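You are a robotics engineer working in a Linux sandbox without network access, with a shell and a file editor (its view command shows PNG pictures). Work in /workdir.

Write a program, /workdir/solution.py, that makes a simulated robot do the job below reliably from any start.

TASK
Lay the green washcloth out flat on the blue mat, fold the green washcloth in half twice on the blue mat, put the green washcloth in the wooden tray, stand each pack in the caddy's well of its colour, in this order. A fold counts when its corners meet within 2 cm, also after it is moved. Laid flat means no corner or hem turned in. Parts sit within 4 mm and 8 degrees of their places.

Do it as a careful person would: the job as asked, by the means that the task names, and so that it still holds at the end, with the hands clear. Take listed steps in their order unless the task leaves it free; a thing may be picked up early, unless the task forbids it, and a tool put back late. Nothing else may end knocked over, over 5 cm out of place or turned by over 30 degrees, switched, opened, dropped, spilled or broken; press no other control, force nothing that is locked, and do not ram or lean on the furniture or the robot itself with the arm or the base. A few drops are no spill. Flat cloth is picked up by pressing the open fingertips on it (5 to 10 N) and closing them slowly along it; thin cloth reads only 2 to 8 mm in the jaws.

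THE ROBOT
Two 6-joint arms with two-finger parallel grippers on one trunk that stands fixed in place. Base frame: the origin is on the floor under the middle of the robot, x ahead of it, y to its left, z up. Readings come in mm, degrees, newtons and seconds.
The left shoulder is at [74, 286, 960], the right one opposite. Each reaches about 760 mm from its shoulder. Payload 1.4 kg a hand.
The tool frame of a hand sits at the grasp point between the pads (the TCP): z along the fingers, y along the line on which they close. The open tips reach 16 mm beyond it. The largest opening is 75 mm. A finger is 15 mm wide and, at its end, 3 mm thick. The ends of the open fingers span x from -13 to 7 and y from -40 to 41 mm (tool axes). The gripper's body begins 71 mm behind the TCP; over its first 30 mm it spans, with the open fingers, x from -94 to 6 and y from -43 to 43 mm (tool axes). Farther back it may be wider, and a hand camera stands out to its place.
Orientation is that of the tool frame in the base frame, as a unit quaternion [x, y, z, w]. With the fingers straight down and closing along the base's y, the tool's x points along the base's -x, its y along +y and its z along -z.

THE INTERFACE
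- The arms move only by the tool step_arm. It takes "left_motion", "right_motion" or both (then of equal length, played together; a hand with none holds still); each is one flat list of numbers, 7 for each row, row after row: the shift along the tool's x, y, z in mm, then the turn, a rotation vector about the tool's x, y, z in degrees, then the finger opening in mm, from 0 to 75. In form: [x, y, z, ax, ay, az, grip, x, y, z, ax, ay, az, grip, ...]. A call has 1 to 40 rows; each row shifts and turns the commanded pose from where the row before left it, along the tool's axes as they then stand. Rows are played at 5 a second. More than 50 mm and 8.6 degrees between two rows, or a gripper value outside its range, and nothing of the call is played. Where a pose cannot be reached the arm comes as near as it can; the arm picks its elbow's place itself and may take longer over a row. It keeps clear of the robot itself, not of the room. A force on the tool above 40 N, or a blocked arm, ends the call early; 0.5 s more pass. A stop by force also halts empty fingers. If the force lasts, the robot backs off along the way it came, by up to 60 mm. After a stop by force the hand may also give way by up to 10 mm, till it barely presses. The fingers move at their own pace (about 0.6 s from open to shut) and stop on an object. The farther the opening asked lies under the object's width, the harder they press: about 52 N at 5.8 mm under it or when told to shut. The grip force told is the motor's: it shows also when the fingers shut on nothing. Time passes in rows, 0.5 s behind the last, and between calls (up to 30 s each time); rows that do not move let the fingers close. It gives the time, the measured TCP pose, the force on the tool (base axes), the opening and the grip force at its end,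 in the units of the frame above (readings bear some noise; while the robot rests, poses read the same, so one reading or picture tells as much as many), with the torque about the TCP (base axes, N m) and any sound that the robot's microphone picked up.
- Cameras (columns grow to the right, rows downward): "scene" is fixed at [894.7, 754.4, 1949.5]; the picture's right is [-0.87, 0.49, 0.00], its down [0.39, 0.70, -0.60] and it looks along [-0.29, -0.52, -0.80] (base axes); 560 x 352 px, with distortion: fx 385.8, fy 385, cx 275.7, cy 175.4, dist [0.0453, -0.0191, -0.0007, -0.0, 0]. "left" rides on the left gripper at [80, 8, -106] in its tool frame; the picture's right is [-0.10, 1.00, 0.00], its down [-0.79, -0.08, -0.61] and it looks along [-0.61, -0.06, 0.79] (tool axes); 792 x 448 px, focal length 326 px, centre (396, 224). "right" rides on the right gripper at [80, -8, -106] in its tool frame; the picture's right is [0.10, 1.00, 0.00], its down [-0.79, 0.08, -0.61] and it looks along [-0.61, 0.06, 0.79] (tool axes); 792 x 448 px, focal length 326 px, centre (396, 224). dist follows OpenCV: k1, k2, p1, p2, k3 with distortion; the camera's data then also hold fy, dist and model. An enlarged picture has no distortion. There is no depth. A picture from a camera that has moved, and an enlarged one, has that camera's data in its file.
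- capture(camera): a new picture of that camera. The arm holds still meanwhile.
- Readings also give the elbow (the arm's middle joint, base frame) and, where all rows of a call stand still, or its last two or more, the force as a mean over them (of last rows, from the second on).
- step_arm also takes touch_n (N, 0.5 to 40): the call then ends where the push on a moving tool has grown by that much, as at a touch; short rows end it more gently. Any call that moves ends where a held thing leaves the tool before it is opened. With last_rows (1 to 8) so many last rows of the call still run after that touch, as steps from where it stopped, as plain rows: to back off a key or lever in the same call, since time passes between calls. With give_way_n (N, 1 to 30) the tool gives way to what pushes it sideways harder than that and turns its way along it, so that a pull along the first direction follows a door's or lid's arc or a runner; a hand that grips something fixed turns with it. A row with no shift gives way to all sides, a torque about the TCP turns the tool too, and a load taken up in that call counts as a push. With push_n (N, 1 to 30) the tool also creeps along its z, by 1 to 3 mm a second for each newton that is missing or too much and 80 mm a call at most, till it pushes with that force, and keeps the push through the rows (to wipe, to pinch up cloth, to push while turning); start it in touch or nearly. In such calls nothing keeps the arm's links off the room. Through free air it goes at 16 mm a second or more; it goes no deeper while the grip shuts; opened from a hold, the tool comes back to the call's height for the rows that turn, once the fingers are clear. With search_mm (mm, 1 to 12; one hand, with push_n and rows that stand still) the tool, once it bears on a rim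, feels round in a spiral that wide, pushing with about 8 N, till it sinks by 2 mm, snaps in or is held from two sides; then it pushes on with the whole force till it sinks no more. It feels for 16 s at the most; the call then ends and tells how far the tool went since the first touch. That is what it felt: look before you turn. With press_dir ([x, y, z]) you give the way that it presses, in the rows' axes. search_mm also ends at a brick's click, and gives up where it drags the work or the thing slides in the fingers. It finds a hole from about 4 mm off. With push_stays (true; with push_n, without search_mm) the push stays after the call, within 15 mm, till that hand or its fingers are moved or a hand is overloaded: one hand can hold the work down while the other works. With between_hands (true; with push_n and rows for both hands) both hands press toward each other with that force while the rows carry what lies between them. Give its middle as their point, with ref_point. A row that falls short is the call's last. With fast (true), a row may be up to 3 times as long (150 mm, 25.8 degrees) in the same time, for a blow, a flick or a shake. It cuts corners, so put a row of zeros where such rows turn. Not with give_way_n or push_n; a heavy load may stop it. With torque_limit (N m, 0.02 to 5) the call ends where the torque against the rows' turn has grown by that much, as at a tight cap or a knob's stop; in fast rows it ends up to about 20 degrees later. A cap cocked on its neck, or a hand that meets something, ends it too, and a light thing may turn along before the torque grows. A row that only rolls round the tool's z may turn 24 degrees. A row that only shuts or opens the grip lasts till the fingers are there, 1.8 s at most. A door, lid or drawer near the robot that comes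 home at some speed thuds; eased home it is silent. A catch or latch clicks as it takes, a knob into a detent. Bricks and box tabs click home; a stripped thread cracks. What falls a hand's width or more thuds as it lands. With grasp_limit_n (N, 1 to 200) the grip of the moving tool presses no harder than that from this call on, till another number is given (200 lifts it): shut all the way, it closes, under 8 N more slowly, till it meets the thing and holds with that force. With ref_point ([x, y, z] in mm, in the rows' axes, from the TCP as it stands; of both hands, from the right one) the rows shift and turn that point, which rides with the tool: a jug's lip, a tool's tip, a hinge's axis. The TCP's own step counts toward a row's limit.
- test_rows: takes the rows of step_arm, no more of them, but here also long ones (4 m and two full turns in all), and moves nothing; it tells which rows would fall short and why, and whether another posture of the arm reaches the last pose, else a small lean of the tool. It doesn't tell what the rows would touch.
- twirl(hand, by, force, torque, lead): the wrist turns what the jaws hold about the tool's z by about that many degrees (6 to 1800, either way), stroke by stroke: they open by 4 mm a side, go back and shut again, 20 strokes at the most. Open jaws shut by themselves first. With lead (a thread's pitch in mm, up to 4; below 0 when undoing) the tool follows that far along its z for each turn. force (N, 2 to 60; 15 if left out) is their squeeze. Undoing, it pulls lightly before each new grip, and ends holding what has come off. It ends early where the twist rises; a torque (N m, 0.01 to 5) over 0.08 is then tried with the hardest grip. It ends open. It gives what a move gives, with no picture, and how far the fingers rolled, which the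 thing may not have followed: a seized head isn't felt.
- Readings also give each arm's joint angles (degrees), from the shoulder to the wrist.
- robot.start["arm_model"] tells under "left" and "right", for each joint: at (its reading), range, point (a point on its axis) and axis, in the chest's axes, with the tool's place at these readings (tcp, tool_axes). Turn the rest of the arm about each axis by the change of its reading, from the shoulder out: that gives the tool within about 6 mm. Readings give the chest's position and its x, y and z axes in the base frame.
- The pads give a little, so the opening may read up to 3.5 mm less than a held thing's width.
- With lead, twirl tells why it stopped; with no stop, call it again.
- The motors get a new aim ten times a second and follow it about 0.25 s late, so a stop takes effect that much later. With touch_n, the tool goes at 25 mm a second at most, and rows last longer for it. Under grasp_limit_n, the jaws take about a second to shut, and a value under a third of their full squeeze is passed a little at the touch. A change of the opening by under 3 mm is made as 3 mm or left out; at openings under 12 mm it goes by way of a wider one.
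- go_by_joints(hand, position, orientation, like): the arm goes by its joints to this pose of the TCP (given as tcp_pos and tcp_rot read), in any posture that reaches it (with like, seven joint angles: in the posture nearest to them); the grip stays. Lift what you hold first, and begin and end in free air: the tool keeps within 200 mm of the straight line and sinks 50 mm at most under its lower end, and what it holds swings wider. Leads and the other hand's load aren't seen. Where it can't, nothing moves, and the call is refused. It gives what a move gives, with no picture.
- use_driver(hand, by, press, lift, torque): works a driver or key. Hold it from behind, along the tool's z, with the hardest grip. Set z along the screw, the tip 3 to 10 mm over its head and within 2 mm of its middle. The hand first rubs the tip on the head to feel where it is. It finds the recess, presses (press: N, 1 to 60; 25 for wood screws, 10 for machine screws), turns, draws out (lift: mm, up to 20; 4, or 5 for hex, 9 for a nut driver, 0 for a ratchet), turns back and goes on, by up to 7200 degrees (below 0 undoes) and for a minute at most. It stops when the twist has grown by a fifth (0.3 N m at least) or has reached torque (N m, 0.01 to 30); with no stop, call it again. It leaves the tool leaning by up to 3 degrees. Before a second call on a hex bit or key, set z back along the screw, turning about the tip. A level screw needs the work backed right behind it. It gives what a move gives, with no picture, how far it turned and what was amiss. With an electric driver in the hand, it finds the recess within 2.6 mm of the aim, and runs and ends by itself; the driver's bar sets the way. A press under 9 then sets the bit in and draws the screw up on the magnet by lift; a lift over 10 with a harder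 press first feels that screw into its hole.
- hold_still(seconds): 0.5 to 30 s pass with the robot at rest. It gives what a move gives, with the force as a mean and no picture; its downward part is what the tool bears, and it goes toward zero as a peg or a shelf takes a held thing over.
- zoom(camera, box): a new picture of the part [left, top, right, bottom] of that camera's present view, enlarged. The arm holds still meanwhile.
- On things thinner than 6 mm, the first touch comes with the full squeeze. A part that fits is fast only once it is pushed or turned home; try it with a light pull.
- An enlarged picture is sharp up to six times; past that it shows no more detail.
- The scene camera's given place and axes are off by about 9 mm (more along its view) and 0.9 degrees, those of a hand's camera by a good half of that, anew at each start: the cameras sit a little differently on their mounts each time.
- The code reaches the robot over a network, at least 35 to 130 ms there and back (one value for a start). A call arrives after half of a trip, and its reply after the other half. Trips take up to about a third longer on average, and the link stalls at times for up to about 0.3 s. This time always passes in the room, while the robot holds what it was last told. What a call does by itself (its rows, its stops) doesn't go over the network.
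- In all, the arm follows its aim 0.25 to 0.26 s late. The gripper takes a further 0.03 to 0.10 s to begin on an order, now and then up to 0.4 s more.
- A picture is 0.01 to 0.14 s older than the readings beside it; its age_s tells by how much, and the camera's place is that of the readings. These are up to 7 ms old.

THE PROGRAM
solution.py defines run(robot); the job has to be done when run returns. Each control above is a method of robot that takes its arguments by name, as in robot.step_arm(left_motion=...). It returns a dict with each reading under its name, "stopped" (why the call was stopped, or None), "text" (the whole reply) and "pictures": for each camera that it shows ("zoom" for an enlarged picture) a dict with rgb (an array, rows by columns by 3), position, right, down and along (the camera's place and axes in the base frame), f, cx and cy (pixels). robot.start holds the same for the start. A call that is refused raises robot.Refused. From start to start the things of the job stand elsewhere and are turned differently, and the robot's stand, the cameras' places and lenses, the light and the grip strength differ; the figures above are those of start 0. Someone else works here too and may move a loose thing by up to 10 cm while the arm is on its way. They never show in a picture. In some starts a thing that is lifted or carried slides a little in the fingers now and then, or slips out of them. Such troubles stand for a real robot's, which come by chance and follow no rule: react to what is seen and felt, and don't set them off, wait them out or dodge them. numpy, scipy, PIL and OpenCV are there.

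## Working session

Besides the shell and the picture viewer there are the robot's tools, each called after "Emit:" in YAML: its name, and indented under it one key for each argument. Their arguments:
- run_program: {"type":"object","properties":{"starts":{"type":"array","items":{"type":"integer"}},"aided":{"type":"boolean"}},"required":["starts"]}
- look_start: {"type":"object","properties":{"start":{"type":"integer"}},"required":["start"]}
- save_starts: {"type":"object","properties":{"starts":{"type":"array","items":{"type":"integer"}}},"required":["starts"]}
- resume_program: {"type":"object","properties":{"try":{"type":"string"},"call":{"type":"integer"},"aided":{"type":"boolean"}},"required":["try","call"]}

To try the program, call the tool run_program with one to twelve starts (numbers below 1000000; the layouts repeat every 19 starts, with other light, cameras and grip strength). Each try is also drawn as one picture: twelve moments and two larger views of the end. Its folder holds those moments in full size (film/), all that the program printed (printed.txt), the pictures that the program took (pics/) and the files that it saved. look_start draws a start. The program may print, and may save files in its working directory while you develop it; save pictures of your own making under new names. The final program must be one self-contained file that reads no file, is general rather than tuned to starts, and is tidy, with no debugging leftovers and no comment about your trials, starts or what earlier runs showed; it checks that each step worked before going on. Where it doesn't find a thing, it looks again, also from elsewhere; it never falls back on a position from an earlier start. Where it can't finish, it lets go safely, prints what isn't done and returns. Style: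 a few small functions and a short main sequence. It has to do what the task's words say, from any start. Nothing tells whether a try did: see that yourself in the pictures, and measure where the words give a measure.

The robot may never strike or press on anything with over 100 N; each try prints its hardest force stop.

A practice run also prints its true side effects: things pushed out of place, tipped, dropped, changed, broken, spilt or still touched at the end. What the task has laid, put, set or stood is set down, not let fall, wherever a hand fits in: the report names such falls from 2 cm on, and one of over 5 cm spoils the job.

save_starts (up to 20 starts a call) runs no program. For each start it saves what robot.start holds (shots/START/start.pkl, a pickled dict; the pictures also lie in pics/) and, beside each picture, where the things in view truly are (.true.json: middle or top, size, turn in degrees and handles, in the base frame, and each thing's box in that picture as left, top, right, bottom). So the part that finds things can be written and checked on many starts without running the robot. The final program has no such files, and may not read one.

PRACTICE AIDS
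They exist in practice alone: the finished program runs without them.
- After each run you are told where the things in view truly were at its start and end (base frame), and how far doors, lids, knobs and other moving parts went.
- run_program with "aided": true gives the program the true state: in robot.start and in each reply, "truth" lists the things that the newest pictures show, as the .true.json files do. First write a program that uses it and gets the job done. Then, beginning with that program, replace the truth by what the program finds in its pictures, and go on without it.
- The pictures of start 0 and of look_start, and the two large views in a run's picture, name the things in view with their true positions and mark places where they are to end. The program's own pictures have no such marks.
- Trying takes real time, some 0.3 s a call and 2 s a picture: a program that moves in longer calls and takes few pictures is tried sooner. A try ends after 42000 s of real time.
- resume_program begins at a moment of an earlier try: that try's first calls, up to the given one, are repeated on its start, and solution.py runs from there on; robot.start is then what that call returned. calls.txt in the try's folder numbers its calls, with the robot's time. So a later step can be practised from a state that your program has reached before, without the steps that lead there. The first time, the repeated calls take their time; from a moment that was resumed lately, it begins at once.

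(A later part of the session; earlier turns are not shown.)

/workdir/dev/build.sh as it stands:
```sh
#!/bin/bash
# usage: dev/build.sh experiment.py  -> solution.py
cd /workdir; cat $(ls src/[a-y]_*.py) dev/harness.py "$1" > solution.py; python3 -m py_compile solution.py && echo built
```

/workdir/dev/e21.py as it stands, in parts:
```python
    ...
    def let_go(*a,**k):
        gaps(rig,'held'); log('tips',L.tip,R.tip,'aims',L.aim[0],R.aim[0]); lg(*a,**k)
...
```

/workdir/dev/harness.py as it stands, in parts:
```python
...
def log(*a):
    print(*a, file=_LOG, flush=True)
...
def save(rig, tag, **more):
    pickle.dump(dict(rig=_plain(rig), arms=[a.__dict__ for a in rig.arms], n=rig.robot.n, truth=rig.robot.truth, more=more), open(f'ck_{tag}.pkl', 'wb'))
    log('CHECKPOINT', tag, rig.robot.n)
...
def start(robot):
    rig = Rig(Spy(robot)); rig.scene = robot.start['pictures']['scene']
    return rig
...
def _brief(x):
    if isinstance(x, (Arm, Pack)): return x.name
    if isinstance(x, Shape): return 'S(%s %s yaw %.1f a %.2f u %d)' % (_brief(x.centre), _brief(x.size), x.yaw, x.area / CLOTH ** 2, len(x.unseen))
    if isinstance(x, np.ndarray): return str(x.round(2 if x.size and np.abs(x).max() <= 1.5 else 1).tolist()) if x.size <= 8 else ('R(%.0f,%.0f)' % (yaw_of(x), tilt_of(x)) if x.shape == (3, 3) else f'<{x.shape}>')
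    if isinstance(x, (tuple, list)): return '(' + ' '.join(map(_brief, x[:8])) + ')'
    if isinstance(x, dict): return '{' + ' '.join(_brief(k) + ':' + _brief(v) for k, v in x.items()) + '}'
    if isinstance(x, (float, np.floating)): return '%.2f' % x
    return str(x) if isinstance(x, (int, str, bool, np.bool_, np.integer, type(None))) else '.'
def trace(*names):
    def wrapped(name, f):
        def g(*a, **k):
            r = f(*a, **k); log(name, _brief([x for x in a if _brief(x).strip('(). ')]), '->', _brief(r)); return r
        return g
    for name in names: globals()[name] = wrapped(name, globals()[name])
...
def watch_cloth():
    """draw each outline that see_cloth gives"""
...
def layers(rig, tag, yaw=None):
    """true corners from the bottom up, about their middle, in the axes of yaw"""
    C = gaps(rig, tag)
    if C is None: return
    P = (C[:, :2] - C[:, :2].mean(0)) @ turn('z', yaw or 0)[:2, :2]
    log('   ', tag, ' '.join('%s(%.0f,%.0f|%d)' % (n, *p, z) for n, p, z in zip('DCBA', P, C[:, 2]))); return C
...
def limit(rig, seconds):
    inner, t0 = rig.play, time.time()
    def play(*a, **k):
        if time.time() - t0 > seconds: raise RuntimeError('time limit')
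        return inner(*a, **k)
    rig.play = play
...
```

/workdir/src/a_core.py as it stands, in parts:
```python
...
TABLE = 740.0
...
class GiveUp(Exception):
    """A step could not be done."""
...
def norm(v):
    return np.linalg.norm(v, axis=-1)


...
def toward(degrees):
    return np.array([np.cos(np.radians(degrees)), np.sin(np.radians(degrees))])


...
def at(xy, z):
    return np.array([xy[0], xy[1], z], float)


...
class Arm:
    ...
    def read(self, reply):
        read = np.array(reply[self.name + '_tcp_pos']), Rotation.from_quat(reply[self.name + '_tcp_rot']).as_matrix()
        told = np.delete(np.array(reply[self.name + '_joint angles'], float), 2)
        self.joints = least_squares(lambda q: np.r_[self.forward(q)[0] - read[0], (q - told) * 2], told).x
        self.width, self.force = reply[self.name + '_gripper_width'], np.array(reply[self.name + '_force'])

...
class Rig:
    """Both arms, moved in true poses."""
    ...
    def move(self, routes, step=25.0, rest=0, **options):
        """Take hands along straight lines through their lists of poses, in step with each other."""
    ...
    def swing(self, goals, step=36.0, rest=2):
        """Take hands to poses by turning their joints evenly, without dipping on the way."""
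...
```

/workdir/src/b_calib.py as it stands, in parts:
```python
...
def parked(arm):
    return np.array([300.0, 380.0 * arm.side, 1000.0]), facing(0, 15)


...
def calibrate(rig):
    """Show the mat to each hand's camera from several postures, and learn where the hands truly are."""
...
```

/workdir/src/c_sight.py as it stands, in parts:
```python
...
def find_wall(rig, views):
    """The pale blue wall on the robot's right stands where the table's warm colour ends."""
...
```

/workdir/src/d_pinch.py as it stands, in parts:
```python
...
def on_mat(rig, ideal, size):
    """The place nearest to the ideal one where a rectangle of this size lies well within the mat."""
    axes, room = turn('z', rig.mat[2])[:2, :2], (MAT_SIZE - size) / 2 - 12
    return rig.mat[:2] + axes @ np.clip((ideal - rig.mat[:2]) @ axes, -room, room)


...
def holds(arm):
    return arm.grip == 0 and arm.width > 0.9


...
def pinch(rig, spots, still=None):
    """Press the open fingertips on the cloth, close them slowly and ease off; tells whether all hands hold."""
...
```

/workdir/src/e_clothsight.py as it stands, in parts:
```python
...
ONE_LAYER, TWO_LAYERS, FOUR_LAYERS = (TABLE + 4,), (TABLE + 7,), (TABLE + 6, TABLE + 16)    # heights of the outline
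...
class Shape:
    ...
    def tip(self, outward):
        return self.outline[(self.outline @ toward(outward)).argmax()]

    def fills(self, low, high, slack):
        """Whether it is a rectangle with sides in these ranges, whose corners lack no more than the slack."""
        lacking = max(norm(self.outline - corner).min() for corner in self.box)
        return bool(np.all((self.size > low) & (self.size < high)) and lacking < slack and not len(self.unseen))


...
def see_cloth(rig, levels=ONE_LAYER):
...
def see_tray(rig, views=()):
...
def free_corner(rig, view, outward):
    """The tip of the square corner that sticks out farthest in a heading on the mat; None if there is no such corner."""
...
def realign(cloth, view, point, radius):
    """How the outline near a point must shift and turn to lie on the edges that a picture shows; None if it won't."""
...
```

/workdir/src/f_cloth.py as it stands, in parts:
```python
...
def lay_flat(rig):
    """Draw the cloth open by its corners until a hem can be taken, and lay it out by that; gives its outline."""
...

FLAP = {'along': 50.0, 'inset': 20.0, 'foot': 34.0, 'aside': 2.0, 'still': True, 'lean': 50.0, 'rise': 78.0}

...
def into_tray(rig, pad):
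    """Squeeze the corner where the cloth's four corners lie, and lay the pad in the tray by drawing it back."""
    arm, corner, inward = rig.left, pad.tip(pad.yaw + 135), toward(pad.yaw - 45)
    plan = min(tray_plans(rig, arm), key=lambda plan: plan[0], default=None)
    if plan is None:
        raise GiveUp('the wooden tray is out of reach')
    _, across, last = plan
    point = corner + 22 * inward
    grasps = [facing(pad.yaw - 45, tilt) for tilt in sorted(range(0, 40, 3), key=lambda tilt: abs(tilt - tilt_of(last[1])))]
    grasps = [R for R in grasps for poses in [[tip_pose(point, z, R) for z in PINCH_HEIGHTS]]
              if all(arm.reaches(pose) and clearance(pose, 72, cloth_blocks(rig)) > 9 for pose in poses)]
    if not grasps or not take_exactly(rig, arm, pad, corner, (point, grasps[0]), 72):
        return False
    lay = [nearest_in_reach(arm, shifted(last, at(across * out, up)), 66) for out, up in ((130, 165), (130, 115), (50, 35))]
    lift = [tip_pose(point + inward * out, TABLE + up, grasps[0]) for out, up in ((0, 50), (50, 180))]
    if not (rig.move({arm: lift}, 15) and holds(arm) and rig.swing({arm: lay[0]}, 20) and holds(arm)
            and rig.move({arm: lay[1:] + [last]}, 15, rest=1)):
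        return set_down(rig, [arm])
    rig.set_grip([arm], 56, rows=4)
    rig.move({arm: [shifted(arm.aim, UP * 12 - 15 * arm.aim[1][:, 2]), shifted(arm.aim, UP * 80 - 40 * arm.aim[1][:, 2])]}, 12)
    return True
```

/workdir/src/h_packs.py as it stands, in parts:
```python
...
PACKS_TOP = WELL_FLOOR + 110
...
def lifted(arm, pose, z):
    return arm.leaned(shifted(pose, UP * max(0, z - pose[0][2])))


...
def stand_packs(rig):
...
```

View /tmp/m.png

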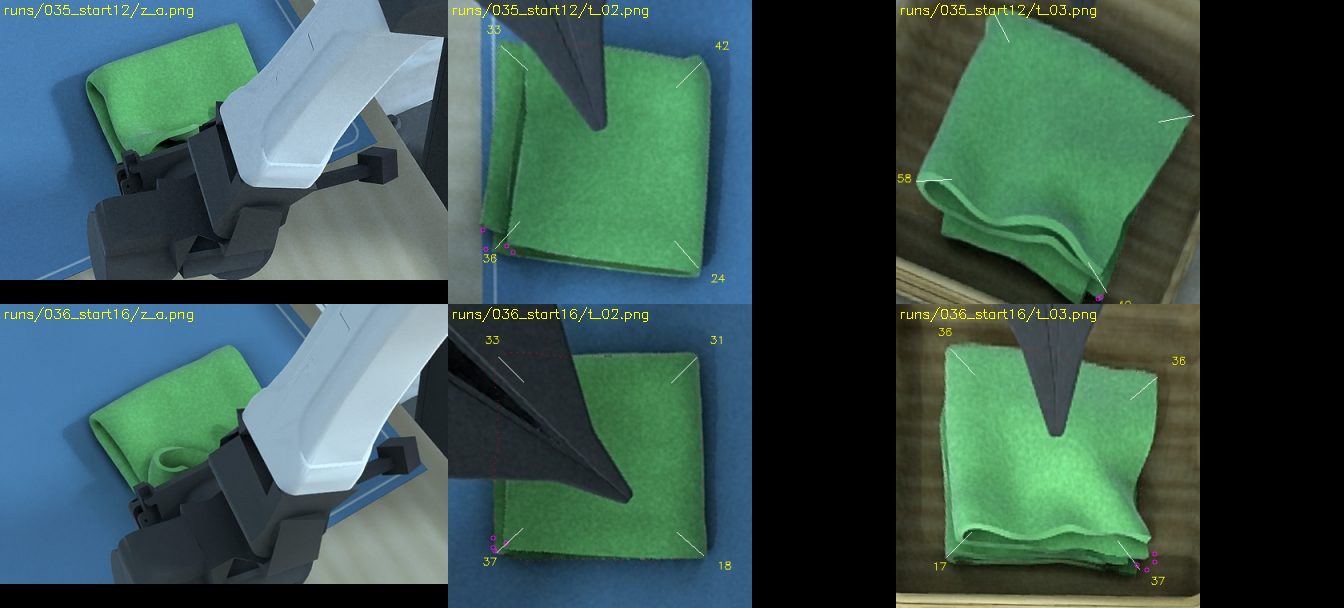

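```bash
cd /workdir
cat src/h_packs.py; sed -n 145,181p src/b_calib.py
```

```text
# ---------------------------------------------------------------- standing the packs in their wells

PACK_GRIP = 36.0        # newtons
PACKS_TOP = WELL_FLOOR + 110


def update_wells(packs, seen):
    """The wells keep their pattern: move it as a whole to where most of them were seen, and add the new ones."""
    pairs = [(pack.well, well) for pack, well in zip(packs, seen) if pack.well is not None and well is not None]
    if len(pairs) >= 3:
        old, new = (np.array(side) @ [1, 1j] for side in zip(*pairs))
        turns = [((new[j] - new[i]) / (old[j] - old[i]), i) for i, j in itertools.permutations(range(len(old)), 2)]
        agree = max((np.abs((old - old[i]) * spin / abs(spin) + new[i] - new) < 5 for spin, i in turns), key=np.sum)
        old, new = old[agree], new[agree]
        spin = np.exp(1j * np.angle(np.vdot(old - old.mean(), new - new.mean())))
        for pack in packs:
            if pack.well is not None and agree.sum() >= 3:
                moved = (pack.well @ [1, 1j] - old.mean()) * spin + new.mean()
                pack.well = np.array([moved.real, moved.imag])
    for pack, well in zip(packs, seen):
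        pack.well = well if pack.well is None else pack.well


def take_stock(rig, packs):
    """Look over the table's right side, from more places while a pack or a well is missing."""
    views = []
    for count, offset in enumerate(((-130, -340), (60, -350), (-170, -230), (-60, -60), (-180, -450), (200, -380), (150, -80))):
        views += survey(rig, rig.right, at(rig.mat[:2] + offset, CADDY_TOP), 2, 440)
        if count == 0 or not views:
            continue
        find_wall(rig, views)
        low, high = np.array([rig.mat[0] - 240, rig.wall.centre[1] + 1000]), rig.mat[:2] + [420, 170]
        update_wells(packs, [find_well(views, pack, low, high)[0] for pack in packs])
        for pack in packs:
            foot, axis, match = find_pack(views, pack, low, high)
            if match > 0.22 and axis[2] < 1:
                middle = foot + axis * pack.height / 2
                close = survey(rig, rig.right, middle, 3, 370)
                if len(close) > 1:
                    foot, axis, match = find_pack(close, pack, middle[:2] - 110, middle[:2] + 110)
            pack.foot, pack.axis = (foot, axis) if match > 0.22 else (None, None)
        if all(pack.foot is not None and pack.well is not None for pack in packs):
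            return


def obstacles(rig, packs, but, caddy_top=CADDY_TOP):
    wells = np.array([pack.well for pack in packs if pack.well is not None])
    along = np.linalg.svd(wells - wells.mean(0))[2][0]
    caddy = Block(wells.mean(0), caddy_top, (204, 152), heading(along))
    return [rig.wall, caddy] + [block for pack in packs if pack is not but for block in pack.blocks()]


def pose_cost(arm, pose, width, blocks):
    """How awkward and how tight it is to come down to a pose; infinite where the hand does not fit."""
    if not arm.reaches(pose, 4) or not arm.reaches(shifted(pose, UP * 35), 2):
        return np.inf
    room = clearance(pose, width, blocks)
    roll = abs(wrap(yaw_of(pose[1]) - arm.bearing(pose[0])))
    stretched = not arm.reaches(shifted(pose, at(toward(arm.bearing(pose[0])) * 20, 45)), 2)
    return np.inf if room < 2 else max(0, 17 - room) ** 2 / 2 + roll / 8 + 30 * stretched


def best_heading(arm, point, tilt, width, blocks):
    poses = [(point, facing(arm.bearing(point) + off, tilt)) for off in range(-105, 106, 15)]
    return min(((pose_cost(arm, pose, width, blocks), pose) for pose in poses), key=lambda item: item[0])


def plan_into_well(rig, packs, pack):
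    """The cheapest way to take a standing pack to its well, as (cost, opening, grasp, release)."""
    arm, plans = rig.right, []
    around, at_well = obstacles(rig, packs, pack), obstacles(rig, packs, pack, CADDY_TOP - 14)
    for tilt, height in itertools.product(range(0, 57, 7), {max(48, pack.shoulder - 8), max(48, pack.shoulder + 4)}):
        extra = tilt / 4 + (height > pack.shoulder) * 6
        if plans and min(plan[0] for plan in plans) < extra:
            continue
        second, release = best_heading(arm, at(pack.well, WELL_FLOOR + height), tilt, 2 * pack.radius + 9, at_well)
        for spare, dearer in ((18, 0), (10, 12)) if second < np.inf else ():
            first, grasp = best_heading(arm, pack.foot + UP * height, tilt, 2 * pack.radius + spare, around)
            plans.append((first + second + extra + dearer, 2 * pack.radius + spare, grasp, release))
    return min(plans, key=lambda plan: plan[0], default=(np.inf,))


def plan_off_its_side(rig, packs, pack):
    """The cheapest way to stand a fallen pack on the mat, or else to lay it there where it can be taken better."""
    arm, blocks, plans = rig.right, obstacles(rig, packs, pack), []
    spots = [np.array([x, y]) for x in np.arange(rig.mat[0] - 140, 500, 40) for y in rig.mat[1] + np.array([-70, 0, 70])]
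    spot = max(spots, key=lambda p: min(130, *(b.distance(at(p, TABLE)) for b in blocks)) - abs(norm(p - arm.base[:2]) - 410))
    width, rise = 2 * pack.radius + 16, np.degrees(np.arcsin(pack.axis[2]))
    for part, flip, tilt in itertools.product((0.6, 0.8, 0.35), (1, -1), range(-48, 49, 8)):
        point = pack.foot + pack.axis * part * pack.height + UP * max(0, 21 - pack.radius)
        grasp = point, facing(heading(flip * pack.axis), tilt)
        first = pose_cost(arm, grasp, width, blocks) + 100 * abs(part - 0.6)
        if first < np.inf:
            height = (point - pack.foot) @ pack.axis
            cost, release = best_heading(arm, at(spot, MAT_TOP + height), tilt + (90 - rise) * flip, width, blocks)
            plans.append((first + cost + 2 * max(0, abs(tilt + (90 - rise) * flip) - 40), width, grasp, release))
            for side in (-90, 90):
                release = at(spot, MAT_TOP + max(21, pack.radius)), facing(arm.bearing(spot) + side, tilt - rise * flip)
                plans.append((first + pose_cost(arm, release, width, blocks) + 300 + abs(tilt), width, grasp, release))
    return min(plans, key=lambda plan: plan[0], default=(np.inf,))


def next_move(rig, packs):
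    """The pack to move next and its plan: far and right wells come first, and packs that are hemmed in last."""
    waiting = [pack for pack in packs if pack.foot is not None and pack.well is not None and not pack.seated]
    options = []
    for rank, pack in enumerate(sorted(waiting, key=lambda pack: pack.well @ [-3, 1])):
        plan = (plan_into_well if pack.stands else plan_off_its_side)(rig, packs, pack)
        options.append((plan[0] + 25 * rank, pack, plan))
        if options[-1][0] < 25 * (rank + 1):
            break
    cost, pack, plan = min(options, key=lambda option: option[0], default=(np.inf, None, None))
    return (pack, *plan[1:]) if cost < np.inf else None


def lifted(arm, pose, z):
    return arm.leaned(shifted(pose, UP * max(0, z - pose[0][2])))


def grasp_pack(rig, pack, width, grasp):
    """Take a pack after another look at it; gives its foot and axis in the tool's frame, or None."""
    arm, middle = rig.right, pack.foot + pack.axis * pack.height / 2
    arm.grip = width
    above = lifted(arm, grasp, PACKS_TOP + 50)
    back = pose_to_see(arm, middle, yaw_of(grasp[1]), PACKS_TOP + 55, np.clip(tilt_of(grasp[1]) - 20, 0, 20), 20)
    rig.swing({arm: back if back and clearance(back, width, [rig.wall]) > 15 else above})
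    for first in (True, False):
        views = [rig.look(arm)]
        foot, axis, match = fit_standing(views, pack, pack.foot) if pack.stands else fit_lying(views, pack, pack.foot, pack.axis)
        if first and (match < 0.25 or norm(foot - pack.foot) > 13):
            return None
        if match > 0.3 and norm(foot - pack.foot) < (13 if first else 7):
            grasp, pack.foot, pack.axis = shifted(grasp, foot - pack.foot), foot, axis
        if first:
            if not (rig.swing({arm: lifted(arm, grasp, PACKS_TOP + 40)}, rest=0)
                    and rig.move({arm: [lifted(arm, grasp, grasp[0][2] + 35), grasp]}, 10, rest=2)):
                rig.move({arm: [lifted(arm, arm.aim, PACKS_TOP + 50)]}, 15)
                return None
        elif norm(arm.pose[0] - grasp[0]) > 2.5:
            rig.move({arm: [grasp]}, rest=2)
            rig.settle([arm], 1.5, 2)
    rig.set_grip([arm], 0, rows=4, grasp_limit_n=PACK_GRIP)
    p, R = arm.pose
    return ((pack.foot - p) @ R * [1, 0, 1], unit(pack.axis @ R * [1, 0, 1])) if carries(arm, pack) else None


def carries(arm, pack):
    return 2 * pack.cap - 4 < arm.width < 2 * pack.radius + 3


def upright_at(foot, hold, R):
    """The pose near the orientation R in which the held pack stands upright with its foot at a point."""
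    R = rotmat(np.degrees(np.cross(R @ hold[1], UP))) @ R
    return foot - R @ hold[0], R


def wells_shift(view, packs, pack):
    """By how much the rings around a pack's well lie off where they were thought to be."""
    known = [other for other in packs if other.well is not None]

    def score(x):
        parts = [np.array(ring_match([view], other, other.well + x)) * np.exp(-(norm(other.well - pack.well) / 60) ** 2)
                 for other in known]
        total, count = sum(parts)
        return total / (count + 6)

    tries = level_grid((-21, -21), (22, 22), 3.0, 0)[..., :2].reshape(-1, 2)
    shift, match = climb(score, tries[(score(tries) - norm(tries) / 600).argmax()], (1.2, 1.2))
    return shift if match > 0.1 else None


def watch_caddy(rig, packs):
    """Bring the left hand's camera to where it sees the wells from the mat's side."""
    arm, wells = rig.left, np.array([pack.well for pack in packs if pack.well is not None])
    middle, options = at(wells.mean(0), CADDY_TOP + 30), []
    for yaw, distance, tilt in itertools.product(range(-90, -44, 8), range(400, 700, 40), range(5, 50, 8)):
        R = facing(yaw, tilt)
        pose = middle - facing(yaw, tilt + 22)[:, 2] * distance - R @ arm.mount[0], R
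        if pose[0][1] > wells[:, 1].max() + 230 and pose[0][2] > 860 and arm.reaches(pose, 5):
            options.append((yaw + distance / 12 + abs(tilt - 25) / 2, pose))
    arm.grip = 0.0
    if options and arm.pose[0][1] > wells[:, 1].max() + 480:
        rig.swing({arm: min(options, key=lambda option: option[0])[1]})


def sight_held(rig, packs, pack, hold):
    """Look at the held pack and at the rings with both cameras; gives how the pack sits in the fingers."""
    p, R = rig.right.pose
    foot, axis = p + R @ hold[0], R @ hold[1]
    around = box_points((-45, 45), (-45, 45), (-8, foot[2] + pack.height + 12 - CADDY_TOP), 200) + at(pack.well, CADDY_TOP)
    views = [rig.look(rig.right), close_look(rig, rig.left, around)]
    shift = wells_shift(views[0], packs, pack)
    for other in packs:
        if shift is not None and other.well is not None:
            other.well = other.well + shift
    shift = wells_shift(views[1], packs, pack)
    if shift is None:
        return hold
    views[1].place = views[1].place - at(shift, 0)
    fingers = np.split(hand_points((p, R), rig.right.width)[0], 2)
    views[1].free &= ~covered_by(views[1], fingers, int(3 * views[1].focal[0] / norm(p - views[1].place)))
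    foot, seen_axis, match = fit_free(views, pack, foot, axis)
    return ((foot - p) @ R, seen_axis @ R if norm(seen_axis - axis) > 0.08 else hold[1]) if match > 0.2 else hold


def into_well(rig, packs, pack, hold, R):
    """Bring the held pack's foot over its ring by sight and lower it; tells whether it went in."""
    arm = rig.right

    def lower(z, step, off=(0, 0)):
        rig.move({arm: [upright_at(at(pack.well + off, z), hold, R)]}, step, rest=2)
        return arm.pose[0] + arm.pose[1] @ hold[0]

    lower(CADDY_TOP + 24, 12)
    rig.settle([arm], 2.0, 2)
    hold = sight_held(rig, packs, pack, hold)
    for off in ((0, 0), (0, 0), (1.5, 0), (-1.5, 0), (0, 1.5), (0, -1.5), (3, 0), (-3, 0)):
        for _ in range(3):
            lower(CADDY_TOP + 6, 6, off)
            rig.settle([arm], 1.0, 2)
            if not carries(arm, pack):
                return False
            hold = sight_held(rig, packs, pack, hold)
            if norm((arm.pose[0] + arm.pose[1] @ hold[0] - at(pack.well + off, CADDY_TOP + 6)) * [1, 1, 0.3]) < 1.6:
                break
        if lower(CADDY_TOP - 6, 3, off)[2] < CADDY_TOP - 3.2 and lower(CADDY_TOP - 14, 3, off)[2] < CADDY_TOP - 9:
            lower(WELL_FLOOR, 4, off)
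            pack.foot, pack.axis = at(pack.well, WELL_FLOOR), UP
            return True
        lower(CADDY_TOP + 12, 6)
    return False


def carry_pack(rig, pack, hold, goal):
    """Lift the held pack over the others and bring it above a pose; tells whether it is still held."""
    arm, high = rig.right, PACKS_TOP + 18 + norm(hold[0])
    rig.move({arm: [lifted(arm, shifted(arm.aim, UP), high)]}, 18)
    if carries(arm, pack):
        rig.swing({arm: lifted(arm, goal, high)}, 30, rest=0)
    return carries(arm, pack)


def move_pack(rig, packs, pack, width, grasp, release):
    """Carry out one plan; tells whether the pack now stands in its well."""
    arm, stood, done = rig.right, pack.stands, False
    hold = grasp_pack(rig, pack, width, grasp)
    if hold is not None:
        if carry_pack(rig, pack, hold, release) and stood:
            watch_caddy(rig, packs)
            done = into_well(rig, packs, pack, hold, release[1])
            release = shifted(grasp, UP * (TABLE - pack.foot[2] if not done else 0))
        if not done and carries(arm, pack) and carry_pack(rig, pack, hold, release):
            rig.move({arm: [lifted(arm, release, release[0][2] + 15), shifted(release, -UP)]}, 10, rest=2)
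        width = 2 * pack.radius + 9
    if hold is not None or arm.grip == 0:
        rig.set_grip([arm], width, rows=3, grasp_limit_n=200)
        rig.move({arm: [lifted(arm, arm.aim, arm.aim[0][2] + 25), lifted(arm, shifted(arm.aim, UP * 26), PACKS_TOP + 50)]}, 15)
    return done


def stand_packs(rig):
    packs = all_packs()
    for _ in range(16):
        rig.swing({rig.left: parked(rig.left)})
        take_stock(rig, packs)
        if all(pack.well is not None and pack.seated for pack in packs):
            return
        move, watching = next_move(rig, packs), False
        while move:
            clear_of_left = move[0].stands and move[0].foot[1] < rig.mat[1] - 130
            if watching and not clear_of_left:
                rig.swing({rig.left: parked(rig.left)})
            watching = move_pack(rig, packs, *move)
            move = next_move(rig, packs) if watching else None
    raise GiveUp('not in their wells: ' + ', '.join(p.name for p in packs if p.well is None or not p.seated))


        rig.swing({arm: (parked(arm)[0], facing(-yaw * arm.side, 15)) for arm in rig.arms})
        views += [rig.look(arm) for arm in rig.arms]
    raise GiveUp('the blue mat was not found')


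def calibrate(rig):
    """Show the mat to each hand's camera from several postures, and learn where the hands truly are."""
    find_mat(rig)
    views = []
    for arm in rig.arms:
        middle = at(rig.mat, MAT_TOP)
        rig.set_grip([arm], 0)
        for swing, height, tilt in ((-50, 960, 5), (-25, 900, -15), (0, 1000, 20), (30, 900, 15), (70, 950, 0), (20, 890, -10)):
            pose = pose_to_see(arm, middle, arm.bearing(middle) + swing * arm.side, height, tilt)
            if pose and rig.swing({arm: pose}):
                views.append(sight_mat(rig, arm))
        arm.grip = 75.0
        for height, yaw in ((830, -20), (800, 0), (800, -40)):
            poses = [pose_to_see(arm, middle + [-x, y * arm.side, 0], yaw * arm.side, height, -10, 33)
                     for x, y in ((40, 0), (60, 50), (80, 90))]
            if not any(poses) or not rig.swing({arm: next(filter(None, poses))}):
                continue
            sight_mat(rig, arm)
            rays = finger_corners(rig.look(arm, (270, 140, 530, 287)))
            if rays is not None:
                arm.fingers.append((arm.width, rays))
                break
        rig.move({arm: [shifted(arm.aim, UP * max(0, 920 - arm.aim[0][2]))]}, 36)
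        rig.swing({arm: parked(arm)})
        if len(arm.sightings) < 3:
            raise GiveUp('the mat\'s edges were not seen')
        fit_errors(rig)
    for view in views:
        view.place, view.axes = view.arm.camera_pose(view.arm.true_pose(view.joints, view.way, view.arm.errors))
    return views
```

```bash
cd /workdir; python - <<'E'
p='src/f_cloth.py'; s=open(p).read()
s=s.replace("'foot': 34.0, 'aside': 2.0","'foot': 27.0, 'aside': 4.0")
s+='''

def is_strip(rig, cloth):
    return cloth.fills([118, 245], [146, 284], 17) and abs(cloth.yaw - rig.mat[2]) < 30


def is_pad(rig, cloth):
    return cloth.fills(118, 148, 20)


def is_in_tray(rig, cloth):
    return cloth.fills(112, 165, 32) and norm(cloth.centre - rig.tray.centre) < 50


def put_cloth_away(rig):
    """Lay the cloth flat, fold it twice and put it in the tray; a step that fails is repeated, or all is begun anew."""
    steps = (fold_once, fold_again, into_tray)
    states = ((lies_flat, ONE_LAYER), (is_strip, TWO_LAYERS), (is_pad, FOUR_LAYERS), (is_in_tray, FOUR_LAYERS))
    done, cloth = 0, lay_flat(rig)
    for _ in range(14):
        went = steps[done](rig, cloth)
        done += went
        cloth = see_cloth(rig, states[done][1])
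        if not states[done][0](rig, cloth):
            done, cloth = 0, lay_flat(rig)
        if done == len(steps):
            return
    raise GiveUp('the washcloth could not be folded and put in the tray')


'''
s=s.replace('''    arm, corner, inward = rig.left, pad.tip(pad.yaw + 135), toward(pad.yaw - 45)
''','''    arm, corner, inward = rig.left, pad.tip(pad.yaw + 135), toward(pad.yaw - 45)
    see_tray(rig)
''')
open(p,'w').write(s)
open('src/i_main.py','w').write('''# ---------------------------------------------------------------- the job

def stand_down(rig):
    """Set down on the mat whatever a hand still holds, and take both hands out of the way."""
    for arm in rig.arms:
        if holds(arm) and rig.mat is not None:
            above = at(on_mat(rig, np.array([400, 100 * arm.side]), 100), PACKS_TOP + 90), arm.aim[1]
            rig.move({arm: [lifted(arm, arm.aim, above[0][2])]}, 18)
            rig.swing({arm: above}, 25)
            rig.move({arm: [(at(above[0], TABLE + 25), above[1])]}, 10, touch_n=8)
            let_go(rig, [arm], min(75.0, arm.width + 25))
        rig.move({arm: [lifted(arm, arm.aim, PACKS_TOP + 50)]}, 18)
        rig.swing({arm: parked(arm)})


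def run(robot):
    rig = Rig(robot)
    undone = ['fold the washcloth and put it in the tray', 'stand the packs in their wells']
    try:
        views = calibrate(rig)
        find_wall(rig, views)
        see_tray(rig, views)
        put_cloth_away(rig)
        undone.pop(0)
        stand_packs(rig)
        print('All done.')
    except (GiveUp, robot.Refused) as trouble:
        print(f'Not done: {"; ".join(undone)} ({trouble}).')
    stand_down(rig)
''')
E
cat > dev/e25.py <<'E'
watch_cloth(); trace('lay_by_hem','drag','pinch','realign','free_corner','fold_once','fold_again','into_tray','set_down')
def staged(name):
    f=globals()[name]; n=[0]
    def g(rig,*a,**k):
        n[0]+=1; save(rig,'%s%d'%(name,n[0]),args=[x.__dict__ for x in a]); r=f(rig,*a,**k); layers(rig,name,getattr(a[0],'yaw',0) if a else 0); return r
    globals()[name]=g
for n in ('lay_flat','fold_once','fold_again','into_tray'): staged(n)
def run(robot):
    rig=start(robot); limit(rig,1500)
    try:
        views=calibrate(rig); find_wall(rig,views); T=rig.robot.truth
        rig.off=rig.mat[:2]-np.array(T['blue mat']['top'][:2]); see_tray(rig,views); log('MAT',rig.mat,'TRAY',_brief(rig.tray),T['wooden tray']['centre'][:2]+rig.off,T['wooden tray']['yaw'])
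        put_cloth_away(rig); stand_down(rig); print('done')
    except Exception as e:
        log(traceback.format_exc()); print('EXC',e)
E
dev/build.sh dev/e25.py
cat > dev/sum.sh <<'E'
#!/bin/bash
# short story of runs: dev/sum.sh runs/037*
for r in "$@"; do echo "== $r $(grep '^  #' $r/log.txt | tail -1 | awk '{print $1,$2}')"; grep -v "^  #\|^TRUE\|^CHECK\|^realign.*\]$\|^free_corner.*\]$\|^pinch.*True\|^MAT\|^    lay_flat\|^fold_.*True\|^into_tray.*True" $r/log.txt | sed -e 's/ views / v/; s/\[\[.*\]\] //; s/(S([^)]*))//' | cut -c1-${W:-130}; grep -h "stopped in\|short" $r/log.txt | sed -e 's/ [lr]:\[.*w[0-9.]* / /' | cut -c1-150; done
E
chmod +x dev/sum.sh
```

```text
built
```

Emit:
run_program:
  starts: [6,9,0,1]
  aided: true

```text
start 6: the program ran to its end; ended at 733 s after 317 calls; force stops 0; side effects: wash towel is still touched; picture: runs/037_start6/film.png
truly, at the start (base frame, mm): green washcloth middle [443.0, 364.0, 758.0], its own corners [[514.0, 386.0, 766.0], [520.0, 307.0, 743.0], [511.0, 275.0, 747.0], [333.0, 421.0, 763.0]], 36% lying open; blue mat top [528.0, 0.0, 741.0], turned -90.0 degrees; towel basket top [672.0, 320.0, 745.0], turned -95.0 degrees; baby shampoo bottle middle [361.0, -239.0, 795.0], turned -172.0 degrees; hair rinse bottle middle [416.0, -341.0, 790.0], turned 156.0 degrees; curl spray can middle [398.0, -420.0, 792.0], turned 79.0 degrees; hair butter jar middle [459.0, -262.0, 767.0], turned -33.0 degrees; scalp oil bottle middle [352.0, -480.0, 775.0], turned -24.0 degrees; hair foam bottle middle [563.0, -464.0, 782.0], turned -120.0 degrees; white hair wash caddy middle [588.0, -310.0, 755.0], turned -90.0 degrees
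truly, at the end (base frame, mm): green washcloth middle [519.0, -69.0, 752.0], its own corners [[504.0, -7.0, 751.0], [626.0, 34.0, 745.0], [571.0, -208.0, 747.0], [475.0, -46.0, 752.0]], 57% lying open; blue mat top [528.0, 0.0, 741.0], turned -90.0 degrees; towel basket top [672.0, 320.0, 745.0], turned -95.0 degrees; baby shampoo bottle middle [361.0, -239.0, 795.0], turned -172.0 degrees; hair rinse bottle middle [416.0, -341.0, 790.0], turned 156.0 degrees; curl spray can middle [398.0, -420.0, 792.0], turned 79.0 degrees; hair butter jar middle [459.0, -262.0, 767.0], turned -33.0 degrees; scalp oil bottle middle [352.0, -480.0, 775.0], turned -24.0 degrees; hair foam bottle middle [563.0, -464.0, 782.0], turned -120.0 degrees; white hair wash caddy middle [588.0, -310.0, 755.0], turned -90.0 degrees; wooden tray middle [672.0, 320.0, 760.0], turned -95.0 degrees; yellow toddler t-shirt middle [547.0, 641.0, 760.0], its own corners (two of the hem, then the upper outer ends) [[502.0, 663.0, 741.0], [534.0, 659.0, 742.0], [485.0, 672.0, 743.0], [577.0, 588.0, 741.0]], the middle of its top edge [554.0, 711.0, 742.0], 28% lying open
EXC time limit

start 9: the program ran to its end; ended at 92 s after 61 calls; force stops 0; side effects: none; picture: runs/037_start9/film.png
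truly, at the start (base frame, mm): green washcloth middle [489.0, 192.0, 754.0], its own corners [[566.0, 170.0, 747.0], [550.0, 104.0, 743.0], [408.0, 71.0, 743.0], [411.0, 319.0, 744.0]], 52% lying open; blue mat top [578.0, -150.0, 741.0], turned -90.0 degrees; towel basket top [755.0, 177.0, 745.0], turned -114.0 degrees; baby shampoo bottle middle [409.0, -637.0, 795.0], turned 147.0 degrees; hair rinse bottle middle [527.0, -533.0, 790.0], turned -137.0 degrees; curl spray can middle [450.0, -504.0, 792.0], turned -86.0 degrees; hair butter jar middle [479.0, -626.0, 767.0], turned -103.0 degrees; scalp oil bottle middle [505.0, -476.0, 775.0], turned 17.0 degrees; hair foam bottle middle [430.0, -416.0, 782.0], turned 100.0 degrees
truly, at the end (base frame, mm): green washcloth middle [489.0, 192.0, 754.0], its own corners [[566.0, 170.0, 747.0], [550.0, 104.0, 743.0], [408.0, 71.0, 743.0], [411.0, 319.0, 744.0]], 52% lying open; blue mat top [578.0, -150.0, 741.0], turned -90.0 degrees; towel basket top [755.0, 177.0, 745.0], turned -114.0 degrees; baby shampoo bottle middle [409.0, -637.0, 795.0], turned 147.0 degrees; hair rinse bottle middle [527.0, -533.0, 790.0], turned -137.0 degrees; curl spray can middle [450.0, -504.0, 792.0], turned -86.0 degrees; hair butter jar middle [479.0, -626.0, 767.0], turned -103.0 degrees; scalp oil bottle middle [505.0, -476.0, 775.0], turned 17.0 degrees; hair foam bottle middle [430.0, -416.0, 782.0], turned 100.0 degrees; white hair wash caddy middle [638.0, -460.0, 755.0], turned -90.0 degrees; wooden tray middle [755.0, 177.0, 760.0], turned -114.0 degrees
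EXC the wooden tray was not found

start 0: the program ran to its end; ended at 744 s after 374 calls; force stops 0; side effects: wash towel is still touched; picture: runs/037_start0/film.png
truly, at the start (base frame, mm): green washcloth middle [509.0, 242.0, 756.0], its own corners [[581.0, 235.0, 762.0], [576.0, 175.0, 744.0], [522.0, 122.0, 750.0], [416.0, 325.0, 744.0]], 42% lying open; blue mat top [578.0, -100.0, 741.0], turned -90.0 degrees; towel basket top [782.0, 207.0, 745.0], turned -103.0 degrees; baby shampoo bottle middle [371.0, -461.0, 795.0], turned 174.0 degrees; hair rinse bottle middle [669.0, -570.0, 790.0], turned -144.0 degrees; curl spray can middle [480.0, -338.0, 792.0], turned 32.0 degrees; hair butter jar middle [407.0, -554.0, 767.0], turned -141.0 degrees; scalp oil bottle middle [413.0, -333.0, 775.0], turned -147.0 degrees; hair foam bottle middle [460.0, -412.0, 782.0], turned -41.0 degrees
truly, at the end (base frame, mm): green washcloth middle [492.0, 231.0, 752.0], its own corners [[471.0, 309.0, 752.0], [459.0, 310.0, 742.0], [426.0, 100.0, 770.0], [457.0, 318.0, 766.0]], 35% lying open; blue mat top [578.0, -100.0, 741.0], turned -90.0 degrees; towel basket top [782.0, 207.0, 745.0], turned -103.0 degrees; baby shampoo bottle middle [371.0, -461.0, 795.0], turned 174.0 degrees; hair rinse bottle middle [669.0, -570.0, 790.0], turned -144.0 degrees; curl spray can middle [480.0, -338.0, 792.0], turned 32.0 degrees; hair butter jar middle [407.0, -554.0, 767.0], turned -141.0 degrees; scalp oil bottle middle [413.0, -333.0, 775.0], turned -147.0 degrees; hair foam bottle middle [460.0, -412.0, 782.0], turned -41.0 degrees; yellow toddler t-shirt middle [597.0, 541.0, 760.0], its own corners (two of the hem, then the upper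 outer ends) [[552.0, 563.0, 741.0], [584.0, 559.0, 742.0], [535.0, 572.0, 743.0], [627.0, 488.0, 741.0]], the middle of its top edge [604.0, 611.0, 742.0], 28% lying open; wooden tray middle [782.0, 207.0, 760.0], turned -103.0 degrees; white hair wash caddy middle [638.0, -410.0, 755.0], turned -90.0 degrees
EXC time limit

start 1: the program ran to its end; ended at 278 s after 149 calls; force stops 0; side effects: none; picture: runs/037_start1/film.png
truly, at the start (base frame, mm): green washcloth middle [315.0, 285.0, 755.0], its own corners [[396.0, 279.0, 746.0], [376.0, 213.0, 746.0], [237.0, 152.0, 743.0], [226.0, 402.0, 743.0]], 51% lying open; blue mat top [428.0, -50.0, 741.0], turned -90.0 degrees; towel basket top [619.0, 265.0, 745.0], turned -101.0 degrees; baby shampoo bottle middle [342.0, -408.0, 795.0], turned 54.0 degrees; hair rinse bottle middle [486.0, -530.0, 790.0], turned -167.0 degrees; curl spray can middle [360.0, -256.0, 792.0], turned 46.0 degrees; hair butter jar middle [401.0, -521.0, 767.0], turned -141.0 degrees; scalp oil bottle middle [380.0, -339.0, 775.0], turned 165.0 degrees; hair foam bottle middle [241.0, -537.0, 782.0], turned -132.0 degrees; white hair wash caddy middle [488.0, -360.0, 755.0], turned -90.0 degrees; wooden tray middle [619.0, 265.0, 760.0], turned -101.0 degrees
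truly, at the end (base frame, mm): green washcloth middle [630.0, 262.0, 760.0], its own corners [[572.0, 210.0, 759.0], [556.0, 214.0, 752.0], [563.0, 205.0, 774.0], [557.0, 215.0, 763.0]], 26% lying open; blue mat top [428.0, -50.0, 741.0], turned -90.0 degrees; towel basket top [619.0, 265.0, 745.0], turned -101.0 degrees; baby shampoo bottle middle [342.0, -408.0, 795.0], turned 54.0 degrees; hair rinse bottle middle [486.0, -530.0, 790.0], turned -167.0 degrees; curl spray can middle [360.0, -256.0, 792.0], turned 46.0 degrees; hair butter jar middle [401.0, -521.0, 767.0], turned -141.0 degrees; scalp oil bottle middle [380.0, -339.0, 775.0], turned 165.0 degrees; hair foam bottle middle [241.0, -537.0, 782.0], turned -132.0 degrees; white hair wash caddy middle [488.0, -360.0, 755.0], turned -90.0 degrees; yellow toddler t-shirt middle [447.0, 592.0, 760.0], its own corners (two of the hem, then the upper outer ends) [[402.0, 613.0, 741.0], [434.0, 609.0, 742.0], [385.0, 622.0, 743.0], [477.0, 538.0, 741.0]], the middle of its top edge [454.0, 661.0, 742.0], 28% lying open; wooden tray middle [619.0, 265.0, 760.0], turned -101.0 degrees
done
```

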